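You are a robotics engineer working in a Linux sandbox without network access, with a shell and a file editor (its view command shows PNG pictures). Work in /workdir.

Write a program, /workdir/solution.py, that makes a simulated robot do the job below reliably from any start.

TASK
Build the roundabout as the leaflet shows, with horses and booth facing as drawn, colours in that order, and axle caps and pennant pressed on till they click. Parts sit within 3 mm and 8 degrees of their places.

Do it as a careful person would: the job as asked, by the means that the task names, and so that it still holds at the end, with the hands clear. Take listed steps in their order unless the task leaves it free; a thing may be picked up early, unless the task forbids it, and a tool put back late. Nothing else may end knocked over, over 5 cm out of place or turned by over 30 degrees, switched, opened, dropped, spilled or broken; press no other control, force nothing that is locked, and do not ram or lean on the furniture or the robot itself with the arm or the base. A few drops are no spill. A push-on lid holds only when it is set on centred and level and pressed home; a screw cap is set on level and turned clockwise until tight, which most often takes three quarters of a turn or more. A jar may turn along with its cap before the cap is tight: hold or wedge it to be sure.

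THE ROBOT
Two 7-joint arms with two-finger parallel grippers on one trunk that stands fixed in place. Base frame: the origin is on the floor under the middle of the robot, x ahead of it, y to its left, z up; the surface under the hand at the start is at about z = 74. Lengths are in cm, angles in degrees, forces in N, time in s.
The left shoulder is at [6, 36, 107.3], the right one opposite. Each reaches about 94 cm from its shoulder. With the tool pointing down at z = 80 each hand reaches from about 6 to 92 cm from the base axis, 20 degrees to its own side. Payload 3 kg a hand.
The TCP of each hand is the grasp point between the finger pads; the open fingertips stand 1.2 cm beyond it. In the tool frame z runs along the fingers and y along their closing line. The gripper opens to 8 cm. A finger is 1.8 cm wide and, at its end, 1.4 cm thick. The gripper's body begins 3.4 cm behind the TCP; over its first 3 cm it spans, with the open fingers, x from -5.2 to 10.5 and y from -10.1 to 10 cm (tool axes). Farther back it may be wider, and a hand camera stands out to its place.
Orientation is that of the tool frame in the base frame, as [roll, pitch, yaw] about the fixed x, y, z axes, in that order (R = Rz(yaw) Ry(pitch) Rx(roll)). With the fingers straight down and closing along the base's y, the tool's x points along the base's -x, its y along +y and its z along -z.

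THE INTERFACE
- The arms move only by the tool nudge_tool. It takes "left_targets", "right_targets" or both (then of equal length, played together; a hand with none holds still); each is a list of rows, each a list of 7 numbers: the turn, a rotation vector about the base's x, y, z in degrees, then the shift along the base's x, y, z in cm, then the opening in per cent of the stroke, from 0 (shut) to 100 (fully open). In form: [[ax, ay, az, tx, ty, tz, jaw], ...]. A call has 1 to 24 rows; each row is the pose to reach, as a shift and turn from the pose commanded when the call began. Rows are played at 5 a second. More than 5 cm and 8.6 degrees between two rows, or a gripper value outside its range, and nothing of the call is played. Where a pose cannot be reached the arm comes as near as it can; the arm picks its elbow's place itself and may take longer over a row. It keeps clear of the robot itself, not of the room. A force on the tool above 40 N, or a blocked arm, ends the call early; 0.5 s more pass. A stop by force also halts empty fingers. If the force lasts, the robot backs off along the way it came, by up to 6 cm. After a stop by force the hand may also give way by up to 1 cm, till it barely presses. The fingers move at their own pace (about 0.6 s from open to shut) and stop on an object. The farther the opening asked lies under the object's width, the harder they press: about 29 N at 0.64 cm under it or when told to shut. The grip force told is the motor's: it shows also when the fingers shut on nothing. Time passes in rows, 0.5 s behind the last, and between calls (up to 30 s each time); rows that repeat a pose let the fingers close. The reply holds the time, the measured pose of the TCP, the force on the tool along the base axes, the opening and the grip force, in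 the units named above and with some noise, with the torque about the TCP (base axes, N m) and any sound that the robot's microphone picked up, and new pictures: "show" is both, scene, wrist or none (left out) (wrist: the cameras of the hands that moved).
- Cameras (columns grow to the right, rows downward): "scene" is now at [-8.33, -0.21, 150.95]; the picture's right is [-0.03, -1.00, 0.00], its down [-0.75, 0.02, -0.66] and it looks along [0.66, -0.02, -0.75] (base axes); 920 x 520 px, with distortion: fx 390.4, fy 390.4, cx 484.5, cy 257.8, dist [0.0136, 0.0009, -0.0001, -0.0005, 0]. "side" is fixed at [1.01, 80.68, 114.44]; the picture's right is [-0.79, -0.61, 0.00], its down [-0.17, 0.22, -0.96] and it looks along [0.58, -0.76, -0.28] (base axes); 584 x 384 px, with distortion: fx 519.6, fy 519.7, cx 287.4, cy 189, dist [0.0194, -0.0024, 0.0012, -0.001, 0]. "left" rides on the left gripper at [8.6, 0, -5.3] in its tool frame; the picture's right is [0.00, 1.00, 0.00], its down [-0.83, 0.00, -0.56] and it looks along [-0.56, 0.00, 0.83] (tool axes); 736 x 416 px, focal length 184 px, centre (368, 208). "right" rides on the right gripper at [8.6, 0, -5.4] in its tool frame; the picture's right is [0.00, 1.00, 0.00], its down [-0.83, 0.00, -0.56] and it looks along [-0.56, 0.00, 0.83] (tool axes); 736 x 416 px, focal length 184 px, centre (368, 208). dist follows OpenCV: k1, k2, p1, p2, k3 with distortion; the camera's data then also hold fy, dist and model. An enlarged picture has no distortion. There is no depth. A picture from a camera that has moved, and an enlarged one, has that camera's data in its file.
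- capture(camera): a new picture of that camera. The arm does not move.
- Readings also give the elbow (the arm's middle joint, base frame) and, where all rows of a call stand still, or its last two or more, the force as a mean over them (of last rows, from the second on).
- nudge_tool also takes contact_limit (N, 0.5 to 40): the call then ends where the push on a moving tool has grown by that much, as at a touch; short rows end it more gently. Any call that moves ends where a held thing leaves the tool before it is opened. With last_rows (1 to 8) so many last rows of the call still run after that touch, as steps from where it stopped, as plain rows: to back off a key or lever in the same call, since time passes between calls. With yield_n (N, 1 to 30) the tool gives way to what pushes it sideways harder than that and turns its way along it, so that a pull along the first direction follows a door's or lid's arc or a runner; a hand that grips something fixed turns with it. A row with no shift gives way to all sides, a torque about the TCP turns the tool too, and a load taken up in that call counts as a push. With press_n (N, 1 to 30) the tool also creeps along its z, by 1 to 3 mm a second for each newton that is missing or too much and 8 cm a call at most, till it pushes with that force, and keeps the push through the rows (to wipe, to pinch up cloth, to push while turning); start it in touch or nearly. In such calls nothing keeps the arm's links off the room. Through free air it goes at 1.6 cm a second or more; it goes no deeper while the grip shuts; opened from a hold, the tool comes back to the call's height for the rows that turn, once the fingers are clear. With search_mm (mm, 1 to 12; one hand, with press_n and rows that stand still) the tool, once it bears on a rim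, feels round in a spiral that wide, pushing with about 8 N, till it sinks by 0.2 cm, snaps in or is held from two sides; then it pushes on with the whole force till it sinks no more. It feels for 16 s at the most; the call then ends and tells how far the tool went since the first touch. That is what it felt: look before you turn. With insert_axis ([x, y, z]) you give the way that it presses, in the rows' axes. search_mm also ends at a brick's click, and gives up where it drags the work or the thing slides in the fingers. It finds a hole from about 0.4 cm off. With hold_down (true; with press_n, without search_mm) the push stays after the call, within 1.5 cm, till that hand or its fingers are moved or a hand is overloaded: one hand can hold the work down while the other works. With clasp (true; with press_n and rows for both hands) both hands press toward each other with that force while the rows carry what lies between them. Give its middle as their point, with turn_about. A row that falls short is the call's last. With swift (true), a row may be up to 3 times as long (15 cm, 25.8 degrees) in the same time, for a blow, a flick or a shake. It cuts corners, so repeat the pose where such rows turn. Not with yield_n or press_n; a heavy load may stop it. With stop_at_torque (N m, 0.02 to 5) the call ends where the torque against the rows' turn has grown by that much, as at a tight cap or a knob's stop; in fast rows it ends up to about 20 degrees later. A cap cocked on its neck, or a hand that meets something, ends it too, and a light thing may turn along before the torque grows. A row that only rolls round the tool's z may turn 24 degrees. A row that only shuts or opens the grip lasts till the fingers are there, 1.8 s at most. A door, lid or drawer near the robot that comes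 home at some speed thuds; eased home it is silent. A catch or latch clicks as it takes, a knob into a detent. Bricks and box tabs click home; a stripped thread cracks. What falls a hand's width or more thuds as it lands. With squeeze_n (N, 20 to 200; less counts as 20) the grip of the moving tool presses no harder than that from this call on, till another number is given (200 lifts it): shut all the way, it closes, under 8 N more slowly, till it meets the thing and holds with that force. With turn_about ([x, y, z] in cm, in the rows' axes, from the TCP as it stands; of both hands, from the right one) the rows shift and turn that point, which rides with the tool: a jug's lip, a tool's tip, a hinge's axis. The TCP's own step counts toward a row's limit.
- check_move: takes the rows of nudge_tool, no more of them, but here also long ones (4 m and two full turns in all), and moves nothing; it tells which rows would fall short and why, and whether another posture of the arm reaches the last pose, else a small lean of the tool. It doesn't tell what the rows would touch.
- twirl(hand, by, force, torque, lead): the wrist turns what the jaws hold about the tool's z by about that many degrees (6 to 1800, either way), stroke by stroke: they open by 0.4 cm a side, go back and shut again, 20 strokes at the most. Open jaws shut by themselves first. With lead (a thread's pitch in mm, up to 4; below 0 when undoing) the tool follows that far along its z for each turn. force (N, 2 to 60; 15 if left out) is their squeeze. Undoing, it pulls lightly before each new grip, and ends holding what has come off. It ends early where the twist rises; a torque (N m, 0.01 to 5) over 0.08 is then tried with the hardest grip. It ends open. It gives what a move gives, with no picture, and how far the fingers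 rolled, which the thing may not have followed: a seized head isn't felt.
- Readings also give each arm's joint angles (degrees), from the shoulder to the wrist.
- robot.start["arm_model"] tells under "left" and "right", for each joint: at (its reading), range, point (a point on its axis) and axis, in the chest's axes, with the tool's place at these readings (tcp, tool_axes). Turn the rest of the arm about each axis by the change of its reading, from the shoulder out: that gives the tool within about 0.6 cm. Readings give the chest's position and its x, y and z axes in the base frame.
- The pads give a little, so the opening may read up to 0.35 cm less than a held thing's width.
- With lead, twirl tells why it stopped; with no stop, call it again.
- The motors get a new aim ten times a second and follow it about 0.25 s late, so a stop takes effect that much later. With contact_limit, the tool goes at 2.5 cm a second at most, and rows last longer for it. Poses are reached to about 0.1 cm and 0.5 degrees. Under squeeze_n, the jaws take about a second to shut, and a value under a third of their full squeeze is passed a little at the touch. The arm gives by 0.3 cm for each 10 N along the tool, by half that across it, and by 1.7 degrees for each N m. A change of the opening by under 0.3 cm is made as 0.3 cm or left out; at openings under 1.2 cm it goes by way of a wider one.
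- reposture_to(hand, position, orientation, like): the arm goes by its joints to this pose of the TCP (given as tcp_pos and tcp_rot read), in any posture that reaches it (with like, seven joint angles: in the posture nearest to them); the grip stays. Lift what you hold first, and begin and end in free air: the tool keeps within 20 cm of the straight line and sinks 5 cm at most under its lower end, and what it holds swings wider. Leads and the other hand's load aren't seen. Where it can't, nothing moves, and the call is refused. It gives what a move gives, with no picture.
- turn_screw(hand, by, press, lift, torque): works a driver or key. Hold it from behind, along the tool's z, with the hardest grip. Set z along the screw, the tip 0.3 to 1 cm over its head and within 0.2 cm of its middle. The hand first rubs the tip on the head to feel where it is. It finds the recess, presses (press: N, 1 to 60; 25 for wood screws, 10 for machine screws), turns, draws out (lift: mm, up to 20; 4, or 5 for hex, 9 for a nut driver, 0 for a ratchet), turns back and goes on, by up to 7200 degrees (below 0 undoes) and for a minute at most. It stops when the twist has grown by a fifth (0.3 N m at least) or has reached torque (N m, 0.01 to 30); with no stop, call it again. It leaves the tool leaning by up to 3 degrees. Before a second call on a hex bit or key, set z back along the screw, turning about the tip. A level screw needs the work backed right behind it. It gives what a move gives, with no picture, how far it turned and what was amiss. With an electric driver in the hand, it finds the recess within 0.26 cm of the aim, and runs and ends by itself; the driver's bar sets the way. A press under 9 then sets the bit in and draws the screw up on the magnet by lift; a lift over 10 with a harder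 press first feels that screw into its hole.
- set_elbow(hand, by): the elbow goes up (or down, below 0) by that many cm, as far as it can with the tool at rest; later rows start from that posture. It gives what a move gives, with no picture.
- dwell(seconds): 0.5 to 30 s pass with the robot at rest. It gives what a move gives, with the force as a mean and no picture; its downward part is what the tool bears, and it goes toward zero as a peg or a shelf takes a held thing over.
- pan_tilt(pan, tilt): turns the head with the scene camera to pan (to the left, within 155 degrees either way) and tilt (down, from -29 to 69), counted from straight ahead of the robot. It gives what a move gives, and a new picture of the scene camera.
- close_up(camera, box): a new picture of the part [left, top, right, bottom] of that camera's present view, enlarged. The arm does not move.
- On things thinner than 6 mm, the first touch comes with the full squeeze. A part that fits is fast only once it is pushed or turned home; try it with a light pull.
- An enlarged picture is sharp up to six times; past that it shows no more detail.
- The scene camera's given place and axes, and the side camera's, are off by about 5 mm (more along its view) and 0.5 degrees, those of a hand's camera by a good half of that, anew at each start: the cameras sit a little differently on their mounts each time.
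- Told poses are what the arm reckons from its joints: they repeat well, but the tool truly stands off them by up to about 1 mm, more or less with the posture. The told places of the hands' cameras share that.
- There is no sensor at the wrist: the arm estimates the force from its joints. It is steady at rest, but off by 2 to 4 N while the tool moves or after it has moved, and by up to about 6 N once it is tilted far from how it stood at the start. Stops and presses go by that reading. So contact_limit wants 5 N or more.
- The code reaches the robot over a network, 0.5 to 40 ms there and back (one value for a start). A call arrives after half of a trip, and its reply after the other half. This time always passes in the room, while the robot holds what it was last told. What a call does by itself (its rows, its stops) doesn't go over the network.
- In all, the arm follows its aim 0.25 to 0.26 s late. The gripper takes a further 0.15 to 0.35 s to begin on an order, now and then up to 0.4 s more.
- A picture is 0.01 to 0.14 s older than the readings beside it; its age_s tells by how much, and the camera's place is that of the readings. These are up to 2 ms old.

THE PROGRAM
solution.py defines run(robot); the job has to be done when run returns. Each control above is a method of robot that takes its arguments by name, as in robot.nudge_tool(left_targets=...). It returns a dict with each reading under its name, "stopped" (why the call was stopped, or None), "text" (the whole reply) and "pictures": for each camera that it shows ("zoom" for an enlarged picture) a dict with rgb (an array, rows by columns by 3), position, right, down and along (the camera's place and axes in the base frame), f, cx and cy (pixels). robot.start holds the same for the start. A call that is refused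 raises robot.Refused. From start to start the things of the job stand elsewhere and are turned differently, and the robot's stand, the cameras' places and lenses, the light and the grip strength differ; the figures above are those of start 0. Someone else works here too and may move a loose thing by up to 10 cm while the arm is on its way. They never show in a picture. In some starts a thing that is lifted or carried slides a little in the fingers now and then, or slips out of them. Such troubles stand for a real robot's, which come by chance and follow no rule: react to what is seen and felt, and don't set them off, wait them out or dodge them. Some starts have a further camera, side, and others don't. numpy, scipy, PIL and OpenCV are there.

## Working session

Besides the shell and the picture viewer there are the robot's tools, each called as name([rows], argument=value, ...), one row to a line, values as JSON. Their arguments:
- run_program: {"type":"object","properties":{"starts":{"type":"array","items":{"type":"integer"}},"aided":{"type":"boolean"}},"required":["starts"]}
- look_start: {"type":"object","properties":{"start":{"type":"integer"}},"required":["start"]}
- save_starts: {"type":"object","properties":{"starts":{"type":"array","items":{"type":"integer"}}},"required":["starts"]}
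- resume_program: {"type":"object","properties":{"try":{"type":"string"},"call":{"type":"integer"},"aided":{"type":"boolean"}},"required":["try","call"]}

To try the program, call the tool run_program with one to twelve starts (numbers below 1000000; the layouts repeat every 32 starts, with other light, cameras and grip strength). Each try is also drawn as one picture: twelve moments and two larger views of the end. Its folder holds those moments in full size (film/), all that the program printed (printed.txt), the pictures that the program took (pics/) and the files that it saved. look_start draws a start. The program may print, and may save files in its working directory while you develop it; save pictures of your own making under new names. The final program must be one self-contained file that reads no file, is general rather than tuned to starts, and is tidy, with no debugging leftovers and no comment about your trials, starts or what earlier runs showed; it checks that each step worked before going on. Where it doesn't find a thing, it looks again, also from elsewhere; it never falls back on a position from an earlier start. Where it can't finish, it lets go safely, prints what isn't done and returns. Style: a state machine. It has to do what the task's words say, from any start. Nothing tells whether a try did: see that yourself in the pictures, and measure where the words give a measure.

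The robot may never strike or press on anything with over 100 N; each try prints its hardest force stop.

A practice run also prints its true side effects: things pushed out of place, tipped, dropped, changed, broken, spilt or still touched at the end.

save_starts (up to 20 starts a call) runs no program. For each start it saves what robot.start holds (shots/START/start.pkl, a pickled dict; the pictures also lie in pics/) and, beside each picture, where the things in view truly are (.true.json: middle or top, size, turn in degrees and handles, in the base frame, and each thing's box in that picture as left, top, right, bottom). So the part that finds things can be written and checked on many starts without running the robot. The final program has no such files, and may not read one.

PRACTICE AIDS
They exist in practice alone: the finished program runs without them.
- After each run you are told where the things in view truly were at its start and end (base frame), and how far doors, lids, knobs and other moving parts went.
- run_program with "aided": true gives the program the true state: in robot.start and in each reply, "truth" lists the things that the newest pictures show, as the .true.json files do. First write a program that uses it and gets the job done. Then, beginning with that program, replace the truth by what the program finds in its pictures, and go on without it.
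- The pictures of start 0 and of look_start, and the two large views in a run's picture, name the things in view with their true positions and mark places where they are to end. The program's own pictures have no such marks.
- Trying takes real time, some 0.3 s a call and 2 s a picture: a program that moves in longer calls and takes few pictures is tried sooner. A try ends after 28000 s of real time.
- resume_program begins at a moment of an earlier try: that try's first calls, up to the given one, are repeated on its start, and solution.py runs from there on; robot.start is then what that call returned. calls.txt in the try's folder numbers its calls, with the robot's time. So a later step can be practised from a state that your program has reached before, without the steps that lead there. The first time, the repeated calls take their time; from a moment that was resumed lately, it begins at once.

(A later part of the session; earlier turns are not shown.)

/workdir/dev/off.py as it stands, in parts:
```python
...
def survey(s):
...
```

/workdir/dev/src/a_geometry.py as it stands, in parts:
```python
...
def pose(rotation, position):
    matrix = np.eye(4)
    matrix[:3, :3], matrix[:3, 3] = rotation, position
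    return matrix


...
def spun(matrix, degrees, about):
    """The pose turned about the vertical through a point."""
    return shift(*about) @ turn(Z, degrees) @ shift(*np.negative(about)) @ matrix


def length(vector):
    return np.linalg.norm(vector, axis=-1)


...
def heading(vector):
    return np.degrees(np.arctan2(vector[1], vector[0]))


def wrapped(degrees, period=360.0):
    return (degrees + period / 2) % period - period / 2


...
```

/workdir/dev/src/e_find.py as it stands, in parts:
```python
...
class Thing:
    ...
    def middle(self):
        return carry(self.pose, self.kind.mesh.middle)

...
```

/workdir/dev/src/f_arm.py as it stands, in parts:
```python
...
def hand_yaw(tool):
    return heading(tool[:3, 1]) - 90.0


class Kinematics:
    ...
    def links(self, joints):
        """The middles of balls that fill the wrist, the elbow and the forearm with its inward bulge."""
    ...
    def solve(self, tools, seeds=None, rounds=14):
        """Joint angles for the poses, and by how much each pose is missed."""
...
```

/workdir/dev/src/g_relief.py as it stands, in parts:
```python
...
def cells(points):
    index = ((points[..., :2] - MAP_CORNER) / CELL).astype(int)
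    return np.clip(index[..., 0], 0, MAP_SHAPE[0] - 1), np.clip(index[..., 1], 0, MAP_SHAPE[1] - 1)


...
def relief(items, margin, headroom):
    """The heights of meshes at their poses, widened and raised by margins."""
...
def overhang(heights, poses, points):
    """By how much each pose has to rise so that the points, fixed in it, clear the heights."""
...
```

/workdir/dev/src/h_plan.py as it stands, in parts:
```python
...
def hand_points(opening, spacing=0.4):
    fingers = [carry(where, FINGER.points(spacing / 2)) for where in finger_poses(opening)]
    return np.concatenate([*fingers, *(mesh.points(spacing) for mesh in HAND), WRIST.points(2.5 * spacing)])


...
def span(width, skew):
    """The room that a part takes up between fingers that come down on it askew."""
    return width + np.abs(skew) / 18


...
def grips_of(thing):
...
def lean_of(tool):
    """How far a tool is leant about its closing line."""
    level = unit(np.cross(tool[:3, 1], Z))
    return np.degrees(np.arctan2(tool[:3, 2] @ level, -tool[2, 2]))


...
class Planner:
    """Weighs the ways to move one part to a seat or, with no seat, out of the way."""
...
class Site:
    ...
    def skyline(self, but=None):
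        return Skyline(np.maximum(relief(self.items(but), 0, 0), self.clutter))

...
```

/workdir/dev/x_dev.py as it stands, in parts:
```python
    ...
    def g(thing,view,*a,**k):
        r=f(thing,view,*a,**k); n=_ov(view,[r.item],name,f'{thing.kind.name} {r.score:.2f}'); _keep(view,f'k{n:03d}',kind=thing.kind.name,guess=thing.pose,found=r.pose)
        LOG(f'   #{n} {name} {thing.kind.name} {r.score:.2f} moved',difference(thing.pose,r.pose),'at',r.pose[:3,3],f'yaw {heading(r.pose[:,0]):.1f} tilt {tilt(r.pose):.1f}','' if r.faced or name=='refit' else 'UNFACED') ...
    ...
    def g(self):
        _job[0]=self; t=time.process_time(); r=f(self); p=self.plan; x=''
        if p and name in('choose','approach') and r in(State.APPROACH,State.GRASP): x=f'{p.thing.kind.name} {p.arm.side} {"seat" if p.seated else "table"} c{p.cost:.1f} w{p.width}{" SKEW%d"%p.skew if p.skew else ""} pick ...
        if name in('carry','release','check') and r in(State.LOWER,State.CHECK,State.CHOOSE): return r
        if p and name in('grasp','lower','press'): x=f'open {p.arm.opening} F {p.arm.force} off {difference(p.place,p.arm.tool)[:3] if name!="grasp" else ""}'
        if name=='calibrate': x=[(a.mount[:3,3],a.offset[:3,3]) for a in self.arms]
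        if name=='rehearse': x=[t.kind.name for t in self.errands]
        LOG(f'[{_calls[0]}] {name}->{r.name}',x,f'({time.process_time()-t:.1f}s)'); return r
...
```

```bash
cd /workdir/dev; python brief.py '025*' | cut -c1-200 | head -120
```

```text
== 025_start16
   #1 detect 18/18 [('pennant', 0.74, [61.0, 14.7], 90)]
  [37] rehearse->CHOOSE ['purple drum'] (12.6s)
  [37] choose->APPROACH purple drum right table c6.4 w2.4 pick [83.56 0.15 75.9 ] y-159 l-29 place [ 45.08 -15.92 75.94] y45 l-29 (0.5s)
[60] >> pay booth right seat c0.0 w2.8 pick [ 82.61 -20.04 76.31] y165 l-10 place [74.12 -5.31 78.31] y-0 l-10 (0.3s)
  [70] approach->CHOOSE (2.1s)
[120] >> large gear left seat c2.0 w1.8 pick [52.68 17.6 76.39] y-130 l-46 place [69.52 2.74 79.19] y-135 l-46 (1.0s)
   #22 seat [ 0.09 0.18 -0.02 0.02 -0.01 0.15] 0.81
[241] >> deck left seat c0.7 w2.2 pick [77.89 26.46 75.81] y-124 l-46 place [69.73 3.25 81. ] y90 l-46 (0.7s)
   TRUTH call 245: roundabout deck at [71.8 26.6 75. ] unknown
   TRUTH call 246: roundabout deck at [69.2 26.6 75. ] unknown
   #44 relocate deck 0.16 moved [-1.26 -0.2 -0. 0. 0. -2.29] at [76.76 26.45 74. ] yaw 53.3 tilt 0.0
  [248] approach->SEARCH (0.7s)
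   #45 detect 1/1 [('deck', 0.92, [69.3, 26.7], 0)]
[257] >> deck left seat c0.7 w2.2 pick [69.3 26.46 75.81] y-94 l-46 place [69.61 2.81 81. ] y-120 l-46 (0.7s)
   #49 seat [-0.01 -0.01 0. 0.01 -0. -0. ] 0.30
  [408] choose->APPROACH teal horse left table c11.4 w3.35 pick [81.78 7.98 77.07] y172 l-10 place [48. 0.04 77.1 ] y-90 l-10 (1.0s)
[429] >> teal horse right seat c0.4 w1.05 pick [47.78 -0.01 76.83] y-180 l-38 place [67.06 -0.85 82.21] y149 l-38 (0.4s)
   #88 seat [ 0.16 0.02 0.01 -0.11 0.04 0.11] 0.80
  [529] choose->APPROACH pennant left table c12.8 w1.4 pick [61.46 13.63 75.59] y87 l-46 place [48.14 0.88 75.6 ] y-99 l31 (0.5s)
[553] >> pennant left seat c1.1 w1.4 pick [48.25 -0.04 75.35] y-91 l0 place [69.63 3.04 89.6 ] y-90 l0 (0.3s)
  [577] choose->INSPECT (0.0s)
  elbow-wall 16.689999999999998 cpu 106.647812694
  snaps 3
== 025_start18
[37] >> pay booth right seat c0.9 w2.0 pick [61.9 16.39 76.28] y-171 l-38 place [79.12 -0.47 78.28] y-90 l-38 (0.4s)
   TRUTH call 40: pay booth at [61.1 24.6 76.1] unknown
   #2 relocate pay booth 0.13 moved [-0.3 0.24 0. 0. 0. -3.49] at [61.77 16.66 74. ] yaw -174.6 tilt 0.0 UNFACED
  [42] approach->SEARCH (0.7s)
   #3 detect 1/1 [('pay booth', 0.86, [61.0, 24.5], 0)]
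[51] >> pay booth right seat c1.4 w2.0 pick [60.85 24.51 76.28] y-173 l-38 place [79.12 -0.47 78.28] y-90 l-38 (0.4s)
   #5 relocate pay booth 0.88 moved [ 0. -0.01 -0. 0. 0. 179.99] at [61.1 24.62 74. ] yaw 6.6 tilt 0.0
  [62] approach->CHOOSE (1.5s)
  [62] choose->APPROACH pay booth left table c6.4 w2.8 pick [61.1 24.66 76.31] y-83 l-10 place [48. 0.04 76.35] y-90 l-10 (1.3s)
   #8 refit pay booth 0.84 moved [-0.01 0.31 -0.33 9.13 0.17 -0.15] at [47.97 0.28 75.17] yaw -0.3 tilt 9.3
  [77] carry->CARRY (1.2s)
   #9 refit pay booth 0.67 moved [ 0.01 0.48 -0.13 30.84 -0.04 0.06] at [47.98 0.76 75.04] yaw -0.1 tilt 40.1
  [78] carry->CARRY (1.1s)
   #10 refit pay booth 0.82 moved [ -0.02 -1.35 -0.03 -27.18 0.01 0.15] at [47.96 -0.58 75. ] yaw -0.1 tilt 12.9
  [79] carry->CARRY (1.1s)
[171] >> idler gear right seat c2.8 w1.3 pick [83.53 -6.23 75.77] y60 l20 place [74.73 2.52 78.57] y60 l20 (0.4s)
   #32 relocate idler gear 0.78 moved [-0.01 -0.07 0. 0. 0. 10.33] at [83.53 -6.29 74. ] yaw 10.3 tilt 0.0
[242] >> axle cap right seat c2.2 w1.3 pick [ 89.45 -21.59 75.63] y180 l-29 place [74.72 -0.6 79.55] y-90 l-29 (0.5s)
   call 254 reposture_to REFUSED it found no way there; nothing moved right [ 83. -12. 84.]
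[272] >> deck left seat c0.7 w2.2 pick [73.1 24.15 75.81] y-108 l-46 place [74.73 8.22 81. ] y75 l-46 (0.7s)
   #55 seat [ 0.02 -0. -0. -0. 0.01 0.01] 0.48
[345] >> yellow horse right seat c0.4 w1.05 pick [ 73.74 -12.57 76.83] y-96 l-38 place [76.72 3.82 82.21] y-151 l-38 (0.7s)
   call 359: stopped (right hand): the held thing left the tool; the commanded pose {'stopped (right hand)': 'the held thing left the tool; the commanded pose is now the measured one'} []
  [359] recover->SEARCH (0.0s)
   TRUTH call 360: yellow horse at [73.5 -9.7 75.4] unknown
   #71 detect 1/1 [('yellow horse', 0.87, [73.6, -9.8], 158)]
  [391] choose->APPROACH yellow horse right table c37.6 w1.05 SKEW18 pick [73.58 -9.77 75.64] y42 l-20 place [48.1 -0. 75.98] y-180 l32 (0.7s)
   #79 refit yellow horse 0.92 moved [-0.2 -0.26 0.05 0.7 0.04 0.12] at [ 72.75 -10.51 81.33] yaw 42.7 tilt 156.9
  [402] carry->CARRY (1.4s)
   #82 relocate yellow horse 0.75 moved [ 0.87 -0.01 -0.75 -0.11 19.93 -0.42] at [51.15 0.05 75.54] yaw 4.3 tilt 84.4 UNFACED
[463] >> teal horse right seat c0.4 w1.05 pick [ 58.07 -17.72 76.83] y80 l-38 place [72.2 4.13 82.23] y150 l-38 (0.4s)
   #97 refit teal horse 0.82 moved [-0.04 0.04 -0.32 0.09 0.46 -0.88] at [72.43 4.06 80.28] yaw -30.5 tilt 0.5
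  [480] carry->CARRY (2.1s)
  [565] choose->APPROACH pennant left table c13.2 w1.4 pick [ 66.43 -14.55 75.59] y-149 l-46 place [48.14 0.89 75.6 ] y-99 l31 (0.6s)
[589] >> pennant left seat c1.1 w1.4 pick [48.12 0.1 75.35] y-23 l0 place [74.71 7.97 89.6 ] y-75 l0 (0.3s)
   #124 relocate pennant 0.82 moved [-0.01 0.05 -0. 0. 0. 16.87] at [48.11 0.15 74. ] yaw -21.1 tilt 0.0
  [613] choose->INSPECT (0.0s)
  elbow-wall 12.899999999999991 cpu 119.543759028
  snaps 3
== 025_start21
[37] >> pay booth right seat c0.0 w2.0 pick [ 61.46 -39.5 76.32] y-50 l-10 place [69.14 -5.31 78.31] y90 l-10 (0.4s)
  [46] approach->CHOOSE (1.4s)
[96] >> large gear left seat c2.0 w1.8 pick [59.35 19.48 76.1 ] y-162 l-46 place [64.59 2.75 79.02] y-120 l-46 (1.1s)
  [111] carry->CARRY (2.3s)
   call 114 reposture_to REFUSED it found no way there; nothing moved left [ 65. 3. 100.]
[130] >> idler gear left seat c1.8 w1.3 pick [53.91 0.01 75.73] y-148 l-10 place [64.68 -2.5 78.53] y-60 l-10 (0.5s)
   call 142: stop 2 (left hand): the held thing left the tool; the comman {} [([53.86, 0.03, 83.72], [2.3, -1.1, 0.3])]
  [142] recover->SEARCH (0.0s)
   TRUTH call 143: idler gear at [54.1 -0.7 74.5] unknown
   #24 detect 1/1 [('idler gear', 0.87, [54.1, -0.6], 0)]
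[248] >> deck left seat c0.4 w2.2 pick [74.21 18.55 75.83] y-118 l-38 place [64.85 3.08 81.03] y30 l-38 (0.7s)
   call 262 reposture_to REFUSED it found no way there; nothing moved left [ 65. 3. 100.]
   #48 seat [-0. 0.05 -0. 0.01 -0. -0.06] 0.57
[303] >> red horse right seat c3.3 w1.05 pick [76.85 -8.9 77.49] y-163 l-38 place [60.11 3.21 82.85] y90 l-38 (0.2s)
  [308] approach->APPROACH red horse left seat c3.9 w1.05 pick [76.77 -8.8 77.12] y17 l31 place [60.11 3.16 82.48] y-90 l31 (0.5s)
  [358] choose->APPROACH yellow horse right table c6.4 w1.05 pick [ 72.34 -13.9 76.86] y76 l-10 place [48. 2.86 76.9 ] y90 l-10 (1.3s)
[504] >> canopy right seat c1.5 w1.8 pick [ 92.11 -33.36 77.27] y176 l-38 place [64.75 2.93 88.87] y-60 l-38 (0.4s)
   call 517 reposture_to REFUSED it found no way there; nothing moved right [ 82. -14. 96.]
   #104 seat [0. 0. 0. 0. 0. 0.] 0.00
   #105 seat [0. 0.01 0. 0. 0.01 0.1 ] 0.40
  [541] choose->APPROACH pennant left table c13.0 w1.4 pick [49.92 -7.69 75.6 ] y-156 l-46 place [48.56 14.7 75.6 ] y-129 l31 (0.5s)
   #110 relocate pennant 0.88 moved [ 0. -0.17 -0. 0. 0. -14.85] at [48.15 13.94 74. ] yaw -74.0 tilt 0.0
[564] >> pennant left seat c1.1 w1.4 pick [48.15 13.94 75.35] y-59 l0 place [64.7 3.04 89.6 ] y-75 l0 (0.3s)
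  [588] choose->INSPECT (0.0s)
  elbow-wall 17.629999999999995 cpu 103.338907938
  snaps 3
== 025_start26
  [37] rehearse->CHOOSE ['axle cap', 'red horse'] (13.9s)
  [37] choose->APPROACH axle cap right table c8.2 w1.3 pick [81.04 3.49 75.63] y180 l-29 place [ 47. -13.96 75.67] y90 l-29 (0.6s)
  [59] choose->CHOOSE (2.2s)
[233] >> deck left seat c0.7 w2.2 pick [77.76 31.77 75.81] y86 l-46 place [69.48 7.99 81. ] y-165 l-46 (0.7s)
   call 247 reposture_to REFUSED it found no way there; nothing moved left [70. 8. 98.]
   #45 seat [ 0. -0.01 0. 0. 0. -0. ] 0.34
  [262] choose->APPROACH red horse right table c6.7 w1.05 pick [79.32 -6.51 76.87] y-178 l-10 place [ 46.05 -15.03 76.9 ] y-30 l-10 (1.9s)
   #49 refit red horse 0.88 moved [-0.04 -0.03 -0.22 -0.77 1.03 -0.18] at [ 40.93 -13.03 75.34] yaw -150.3 tilt 1.2
  [281] carry->CARRY (1.4s)
[293] >> red horse right seat c0.7 w1.05 pick [ 46.29 -14.88 76.83] y30 l-38 place [74.31 7.76 82.23] y-90 l-38 (1.1s)
  [322] choose->CHOOSE (15.4s)
  [326] choose->CHOOSE (15.4s)
  [330] choose->CHOOSE (15.6s)
  [330] choose->RETREAT (14.2s)
  elbow-wall 13.809999999999995 cpu 134.117020077
  snaps 2
== 025_start5
[37] >> pay booth right seat c0.0 w2.0 pick [ 77.51 -39.18 76.32] y177 l-10 place [74.13 -5.3 78.31] y90 l-10 (0.3s)
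  [47] approach->CHOOSE (1.4s)
[217] >> deck left seat c0.7 w2.2 pick [66.51 25.27 75.8 ] y-63 l-46 place [69.63 3.18 81. ] y105 l-46 (0.9s)
   call 231 reposture_to REFUSED it found no way there; nothing moved left [70. 3. 98.]
[246] >> red horse right seat c1.5 w1.05 pick [ 74.59 -22.86 76.84] y43 l37 place [74.29 2.67 82.23] y90 l37 (1.3s)
   call 266: stop 9 (right hand): the force on the tool changed by as muc {} [([74.36, 2.66, 82.91], [-0.4, -0.8, 1.4])]
  [267] lower->CARRY open 0.94 F [-0.8 -0.8 -0.4] off [0.02 0.02 1.16] (0.0s)
[352] >> teal horse right seat c0.8 w1.05 pick [ 52.63 -23.19 76.8 ] y-107 l-46 place [71.88 7.1 82.16] y152 l-45 (1.0s)
   #75 seat [-0.06 0.09 -0. 0.08 -0.66 -1.82] 0.82
  [379] choose->APPROACH teal horse right table c7.1 w1.05 pick [80.51 -2.2 77.07] y-177 l-10 place [ 48.05 -13.97 77.11] y30 l-10 (0.9s)
[471] >> canopy right seat c1.7 w1.8 pick [ 92.92 -33.4 77.27] y170 l-38 place [69.62 2.94 88.87] y180 l-38 (0.5s)
```

```bash
cd /workdir/dev; cat off.py t38.py t34.py env.py
```

```text
from env import *
class R: pass
def fake(s):
    r=R(); r.start=pickle.load(open(f'../shots/{s%32}/start.pkl','rb')); return r
def survey(s):
    f=f'det{s}.pkl'
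    c=sorted(glob.glob(f'../runs/0[2-9]*_start{s}/k001.pkl'))
    v=loadk(c[-1].split('/')[2],1) if c else loadv(f'../runs/011_start{s}/scene.pkl')
    v.screens=[]
    if not os.path.exists(f):
        if c: Bt=v.items[0][1]
        else:
            B,sc=find_base(v); cam=v.camera
            Bt=shift(round((B[0,3]-64.7)/5)*5+64.7,round((B[1,3]-8)/5)*5+8,76)@turn(Z,-90)
            x=align([(BASE,v,lambda x:inverse(nudged(cam,x))@Bt)],[.5]*6,[3,2,2],start=difference(cam,Bt@inverse(B)@cam)); v.camera=nudged(cam,x)
        th=detect(v,ALL,[(BASE,Bt)]); print('detected',len(th),min(t.score for t in th),[t.kind.name for t in th if tilt(t.pose)>5])
        pickle.dump((Bt,v.camera,[(ALL.index(t.kind),t.pose,t.score) for t in th]),open(f,'wb'))
    Bt,v.camera,th=pickle.load(open(f,'rb')); th=[Thing(ALL[k],p,sc) for k,p,sc in th]
    known=cv2.dilate(silhouette(v,[(BASE,Bt)]+[(t.kind.mesh,t.pose) for t in th]),disc(8))>0
    r=fake(s); site=Site([Arm(r,'left'),Arm(r,'right')],Bt,clutter(v,known)); site.loose=th; site.view=v
    return site
def show(p): return f'{p.arm.side[0]} {"seat" if p.seated else "table"} c{p.cost:.1f} w{p.width} pick {p.pick[:3,3].round(1)} y{wrapped(hand_yaw(p.pick)):.0f} l{lean_of(p.pick):.0f} place {p.place[:3,3].round(1)} y{wrapped(hand_yaw(p.place)):.0f} l{lean_of(p.place):.0f}'
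from off import *
site=survey(10); t=next(t for t in site.loose if t.kind is IDLER); print(t.middle,site.base[:3,3],[(o.kind.name,o.middle[:2].round(1)) for o in site.loose if length(o.middle-t.middle)<14])
P=Planner(site,t,None); g=grips_of(t); tools=t.pose@g.tools
h=np.maximum(P.tight,relief([t.item],.12,.06))
for w in (1.3,3.64):
  tl=tools[g.widths==w]
  ov=overhang(h,tl,hand_points(w+.7))
  for arm in site.arms:
    K=arm.kinematics; j,m=K.solve(tl); room=np.minimum(j-K.limits[:,0],K.limits[:,1]-j); room[:,3]=np.minimum(room[:,3],j[:,3]-27)
    L=K.links(j); r,c=cells(L); cl=(L[...,2]-P.skyline.arm[r//10,c//10])
    mast=np.array([site.base[:3,3]+(0,0,z) for z in np.arange(0,13.1,.5)]); d=length(L[:,:,None]-mast).min(2)
    seen=set()
    for k in np.argsort(ov):
        key=(round(wrapped(hand_yaw(tl[k]))),round(lean_of(tl[k])))
        if m[k]<.3 and key not in seen and (w<2 or ov[k]<.3): seen.add(key); print(w,arm.side,key,f'room {room[k].min():.0f}@{room[k].argmin()} over {ov[k]:.2f} link {cl[k].min():.1f}@{cl[k].argmin()} mast {d[k].min():.1f}@{d[k].argmin()}',j[k].round())
print((site.clutter[780:900:10,760:960:20]-74).round().astype(int))
from off import *
def simulate(s,verbose=False):
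    site=survey(s); t0=time.time(); out=[]
    future=copy.copy(site); future.loose,future.fitted=list(site.loose),{}; errands=[]
    for seat in SEATS:
        things=[t for t in future.loose if t.kind is seat.kind]
        plans=[p for t in things for p in Planner(future,t,seat).options()[:1]]
        future.loose.remove(min(plans,key=lambda p:p.cost).thing if plans else things[0]); errands+=[] if plans else things[:1]
        future.fitted[seat]=Thing(seat.kind,future.where(seat))
    def put(p):
        T=p.place@inverse(p.grip); T=shift(*T[:2,3],74)@turn(Z,heading(T[:,0])) if tilt(T)<25 else T; p.thing.pose=T
    for t in errands:
        plans=Planner(site,t,None).options()
        out.append(f'  errand {t.kind.name} {t.middle.round(1)} '+(show(plans[0]) if plans else 'NONE'))
        if plans: put(plans[0])
    for seat in SEATS:
        for k in range(4):
            plans=[p for t in site.loose if t.kind is seat.kind for p in Planner(site,t,seat).options()]
            if not plans: out.append(f'  {seat.kind.name} NONE'); site.fitted[seat]=Thing(seat.kind,site.where(seat)); break
            p=min(plans,key=lambda p:p.cost)
            if verbose or not p.seated or p.cost>4 or p.skew: out.append(f'  {seat.kind.name:13s} {show(p)} sk{p.skew} n{len(plans)}')
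            if p.seated: site.loose.remove(p.thing); site.fitted[seat]=Thing(seat.kind,site.where(seat)); break
            put(p)
    print('start',s,site.base[:2,3].round(1),f'{time.time()-t0:.0f}s'); print('\n'.join(out),flush=True)
if __name__=='__main__':
    for s in sys.argv[1:]: simulate(int(s))
import glob as _g
for _f in sorted(_g.glob('/workdir/dev/src/[a-x]_*.py'))+['/workdir/dev/dbg.py']:
    exec(compile(open(_f).read(),_f,'exec'))
```

```bash
cd /workdir/dev; python brief.py '025_start5' '025_start9' | cut -c1-200 | tail -42; cat > t46.py <<'E'
from off import *
s=int(sys.argv[1]); xy=np.array([float(a) for a in sys.argv[2:4]])
site=survey(s); t=min(site.loose,key=lambda t:length(t.middle[:2]-xy)); print(t.kind.name,t.middle,heading(t.pose[:,0]),site.base[:3,3],[(o.kind.name,o.middle[:2].round(1)) for o in site.loose if length(o.middle-t.middle)<14])
P=Planner(site,t,None); g=grips_of(t)
turned = {skew: spun(t.pose, skew, t.middle) for skew in set(g.skews)}
tools = np.reshape([turned[skew] for skew in g.skews], (-1, 4, 4)) @ g.tools
h=np.maximum(P.tight,relief([t.item],.12,.06))
sp=span(g.widths,g.skews)
for w in sorted(set(sp)):
  tl=tools[sp==w]
  ov=overhang(h,tl,hand_points(w+.7))
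  for arm in site.arms:
    K=arm.kinematics; j,m=K.solve(tl); room=np.minimum(j-K.limits[:,0],K.limits[:,1]-j); room[:,3]=np.minimum(room[:,3],j[:,3]-27)
    L=K.links(j); r,c=cells(L); cl=(L[...,2]-P.skyline.arm[r//10,c//10])
    mast=np.array([site.base[:3,3]+(0,0,z) for z in np.arange(0,13.1,.5)]); d=length(L[:,:,None]-mast).min(2)
    seen=set()
    for k in np.argsort(ov):
        key=(round(wrapped(hand_yaw(tl[k]))),round(lean_of(tl[k])))
        if m[k]<.3 and key not in seen and ov[k]<.3: seen.add(key); print(round(w,2),arm.side,key,f'room {room[k].min():.0f}@{room[k].argmin()} over {ov[k]:.2f} link {cl[k].min():.1f}@{cl[k].argmin()} mast {d[k].min():.1f}@{d[k].argmin()}',j[k].round())
E
python t46.py 26 84.6 6.7
```

```text
  [46] approach->CHOOSE (1.5s)
[95] >> large gear left seat c2.0 w1.8 pick [48. 29.52 76.39] y-86 l-46 place [64.37 7.93 79.19] y-165 l-46 (1.0s)
   #18 seat [ 0.03 0.21 -0.01 0.02 0. -0.06] 0.88
[124] >> idler gear right seat c1.8 w1.3 pick [ 72.86 -30.19 75.77] y138 l-20 place [64.66 2.72 78.57] y-60 l-20 (0.5s)
   call 133: stop 8 (right hand): the force on the tool changed by as muc {} [([72.95, -30.01, 75.71], [-0.6, -0.2, 0.2])]
   #25 seat [-0.09 -0.2 -0.06 -0.06 0.01 0.2 ] 0.95
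[154] >> crank wheel left seat c1.3 w3.6 pick [48.1 15.2 75.64] y150 l-10 place [64.63 -0.57 78.44] y-135 l-10 (0.6s)
   #32 seat [ 0.08 0.17 -0.03 0.03 -0.04 -0.32] 0.93
[231] >> deck left seat c0.4 w2.2 pick [74.71 28.91 75.84] y92 l-38 place [64.74 8.13 81.03] y30 l-38 (0.8s)
   call 242: stop 3 (left hand): the held thing left the tool; the comman {} [([74.81, 28.94, 77.91], [-0.8, 0.7, -1.8])]
  [242] recover->SEARCH (0.0s)
   TRUTH call 243: roundabout deck at [74.8 28.8 75. ] unknown
   #47 detect 1/1 [('deck', 0.86, [74.8, 28.8], 0)]
[251] >> deck left seat c0.4 w2.2 pick [74.8 28.63 75.84] y-88 l-38 place [64.74 8.13 81.03] y30 l-38 (0.7s)
   call 269: stop 7 (left hand): force {} [([64.73, 8.15, 90.87], [1.4, -0.2, -2.0])]
  [270] lower->CARRY open 2.14 F [ 1. 0.8 -1.8] off [-0.03 0.06 10.35] (0.0s)
[329] >> yellow horse right seat c0.6 w1.05 pick [ 67.53 -18.4 76.83] y77 l-38 place [66.72 4.03 82.2 ] y-149 l-38 (0.7s)
   call 340: stop 3 (right hand): the held thing left the tool; the comma {} [([67.64, -18.39, 78.81], [-0.5, -0.8, 1.2])]
  [340] recover->SEARCH (0.0s)
   TRUTH call 341: yellow horse at [ 67.7 -18.7 75.9] unknown
   #69 detect 1/1 [('yellow horse', 0.85, [67.6, -18.7], 0)]
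[397] >> teal horse left seat c1.6 w1.05 pick [54.64 -9.06 76.83] y16 l-38 place [67.15 11.93 82.27] y-30 l-38 (1.2s)
   call 412 reposture_to REFUSED it found no way there; nothing moved left [67. 12. 97.]
   call 415 reposture_to REFUSED it found no way there; nothing moved left [67. 12. 97.]
  [432] choose->APPROACH teal horse left table c6.6 w1.05 pick [80.01 8. 76.86] y-146 l-10 place [44. -8.86 76.9 ] y-90 l-10 (1.0s)
[478] >> purple drum left seat c0.4 w2.4 pick [48.45 1.22 75.88] y-93 l-38 place [64.75 8.11 83.08] y30 l-38 (1.2s)
   #101 seat [ 0.19 -0.06 -0. -0. 0.01 -0.22] 0.87
[534] >> canopy right seat c2.7 w1.8 pick [ 91.76 -31.11 77.27] y14 l37 place [64.61 7.91 88.87] y75 l37 (0.4s)
   TRUTH call 537: striped canopy at [ 84.8 -32.7 75.3] unknown
   TRUTH call 538: striped canopy at [ 84.1 -32.9 75.3] unknown
   TRUTH call 539: striped canopy at [ 83.4 -33.1 75.3] unknown
   #112 relocate canopy 0.30 moved [-2.4 -0.98 -0. 0. 0. -0.01] at [ 89.46 -32.07 74. ] yaw 29.2 tilt 0.0
  [539] approach->SEARCH (0.4s)
   TRUTH call 540: striped canopy at [ 82.5 -33.3 75.3] unknown
   #113 detect 1/1 [('canopy', 0.87, [82.3, -33.5], 0)]
  [571] choose->APPROACH pennant right table c15.3 w3.72 pick [ 80.23 -16.28 75.35] y22 l0 place [47.93 -0.46 75.39] y82 l0 (0.9s)
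  [592] choose->APPROACH pennant right table c13.1 w1.4 pick [ 47.07 -13.21 75.68] y-68 l-46 place [48.33 -0.84 75.6 ] y111 l31 (0.7s)
   #126 relocate pennant 0.82 moved [ -0.14 0. -0. 0. 0. -20.85] at [47.93 -0.16 74. ] yaw 159.4 tilt 0.0
[614] >> pennant left seat c1.1 w1.4 pick [47.93 -0.16 75.35] y-176 l0 place [64.68 8. 89.6 ] y-75 l0 (0.3s)
  [641] choose->INSPECT (0.0s)
  elbow-wall 12.609999999999992 cpu 116.640264306
  snaps 3
detected 18 0.7687355830659114 ['pennant']
red horse [84.616  6.723 75.935] 100.56532522613371 [69.703  8.015 76.   ] [('axle cap', array([81.1,  3.5])), ('red horse', array([84.6,  6.7]))]
2.83 left (133, -38) room -20@6 over -1.89 link -2.1@1 mast 4.9@12 [   5.   71.   23.   67.   10.   14. -229.]
2.83 left (133, -46) room -32@6 over -1.88 link -5.1@1 mast 4.9@12 [  -1.   74.   33.   70.   13.    5. -241.]
2.83 left (133, -29) room -10@6 over -1.64 link -1.2@12 mast 5.4@12 [  10.   71.   15.   61.    5.   25. -219.]
2.83 left (-47, 31) room 29@1 over -0.86 link -1.5@12 mast 5.2@12 [  9.  70.  16.  62.   6.  23. -41.]
2.83 left (133, -20) room -3@6 over -0.85 link -0.0@12 mast 6.5@12 [  14.   74.   11.   50.    0.   40. -212.]
2.83 left (-47, 20) room 23@3 over -0.85 link -0.0@12 mast 6.5@12 [ 14.  74.  11.  50.   0.  40. -32.]
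2.83 left (-47, 37) room 28@1 over 0.28 link -2.0@1 mast 5.0@12 [  6.  71.  22.  66.   9.  15. -48.]
3.35 left (-169, -38) room 30@1 over -2.09 link -5.9@1 mast 3.5@1 [  30.   69.  -14.   65.  -31.   19. -114.]
3.35 left (-169, -29) room 29@1 over -2.04 link -4.2@1 mast 4.7@1 [  24.   70.   -5.   59.  -24.   29. -127.]
3.35 left (11, 20) room 21@3 over -2.03 link -2.1@1 mast 5.9@12 [ 21.  74.   1.  48. -17.  42.  43.]
3.35 left (-169, -20) room 22@3 over -2.03 link -2.1@1 mast 5.8@12 [  21.   74.    1.   49.  -17.   42. -137.]
3.35 left (11, 31) room 30@1 over -0.49 link -4.4@1 mast 4.4@1 [ 25.  69.  -7.  61. -25.  27.  55.]
```

```bash
cd /workdir/dev; nproc; ls det*.pkl | wc -l; ls ../runs | grep 011_ | wc -l; export OMP_NUM_THREADS=1 OPENBLAS_NUM_THREADS=1; mkdir -p sim; time (seq 0 31 | xargs -P $(nproc) -I{} sh -c 'python t34.py {} > sim/{}.txt 2>&1'); for s in $(seq 0 31); do if grep -q -E "NONE|Error|errand" sim/$s.txt; then grep -E "^start|NONE|Error|errand" sim/$s.txt | cut -c1-130; fi; done
```

```text
2
4
6
Still running in the background as job /tmp/bash_jobs.1000/082306b2be46 (pid 6346).
```

```bash
cd /workdir/dev; cat /tmp/bash_jobs.1000/082306b2be46/stdout | cut -c1-110 | grep -v IndexError | head -50; ls det*.pkl | wc -l;  cat /tmp/bash_jobs.1000/082306b2be46/stderr; grep -l Error sim/*.txt | tr '\n' ' '
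```

```text
2
4
6
start 2 [69.7  3. ] 32s
  errand pennant [81.7 -2.2 74.5] r table c11.6 w3.72 pick [81.4 -2.6 75.6] y46 l20 place [43.3 -2.3 75.6] y13
start 6 [69.7  3.1] 30s
  errand red drum [81.6  5.2 75.1] l table c6.6 w2.4 pick [81.6  5.4 75.9] y103 l-38 place [45.2 19.9 75.9] y-
FileNotFoundError: [Errno 2] No such file or directory: '../runs/011_start8/scene.pkl'
start 10 [74.7  8. ] 28s
  errand idler gear [87.3  5.4 74.5] NONE
  errand teal horse [86.7 -1.2 75.9] r table c12.4 w1.05 pick [86.5 -1.4 77.3] y42 l37 place [ 46.1 -27.2  77.
  errand pennant [82.1 -9.  74.5] r table c13.6 w1.4 pick [83.3 -8.3 75.6] y10 l31 place [44.7 -1.1 75.6] y111
  idler gear NONE
FileNotFoundError: [Errno 2] No such file or directory: '../runs/011_start11/scene.pkl'
FileNotFoundError: [Errno 2] No such file or directory: '../runs/011_start12/scene.pkl'
start 13 [64.7  8. ] 29s
  axle cap NONE
FileNotFoundError: [Errno 2] No such file or directory: '../runs/011_start14/scene.pkl'
FileNotFoundError: [Errno 2] No such file or directory: '../runs/011_start15/scene.pkl'
start 16 [69.8  3. ] 27s
  errand purple drum [83.7  0.2 75.1] r table c6.4 w2.4 pick [83.6  0.2 75.9] y-159 l-29 place [ 45.1 -15.9  7
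FileNotFoundError: [Errno 2] No such file or directory: '../runs/011_start17/scene.pkl'
FileNotFoundError: [Errno 2] No such file or directory: '../runs/011_start19/scene.pkl'
start 20 [69.7  8. ] 28s
  errand pennant [84.5  6.3 74.5] r table c8.7 w1.4 pick [83.4  5.3 75.6] y-154 l-38 place [44.1 -0.1 75.7] y-
FileNotFoundError: [Errno 2] No such file or directory: '../runs/011_start22/scene.pkl'
FileNotFoundError: [Errno 2] No such file or directory: '../runs/011_start23/scene.pkl'
FileNotFoundError: [Errno 2] No such file or directory: '../runs/011_start24/scene.pkl'
FileNotFoundError: [Errno 2] No such file or directory: '../runs/011_start25/scene.pkl'
start 26 [69.7  8. ] 29s
  errand axle cap [81.1  3.5 74.5] r table c8.2 w1.3 pick [81.   3.5 75.6] y180 l-29 place [ 47.  -14.   75.7]
  errand red horse [84.6  6.7 75.9] NONE
  red horse NONE
FileNotFoundError: [Errno 2] No such file or directory: '../runs/011_start27/scene.pkl'
FileNotFoundError: [Errno 2] No such file or directory: '../runs/011_start28/scene.pkl'
FileNotFoundError: [Errno 2] No such file or directory: '../runs/011_start29/scene.pkl'
FileNotFoundError: [Errno 2] No such file or directory: '../runs/011_start30/scene.pkl'
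FileNotFoundError: [Errno 2] No such file or directory: '../runs/011_start31/scene.pkl'
15

real	9m40.896s
user	9m14.264s
sys	0m26.439s
sim/11.txt sim/12.txt sim/14.txt sim/15.txt sim/17.txt sim/19.txt sim/22.txt sim/23.txt sim/24.txt sim/25.txt sim/27.txt sim/28.txt sim/29.txt sim/3.txt sim/30.txt sim/31.txt sim/8.txt 
```

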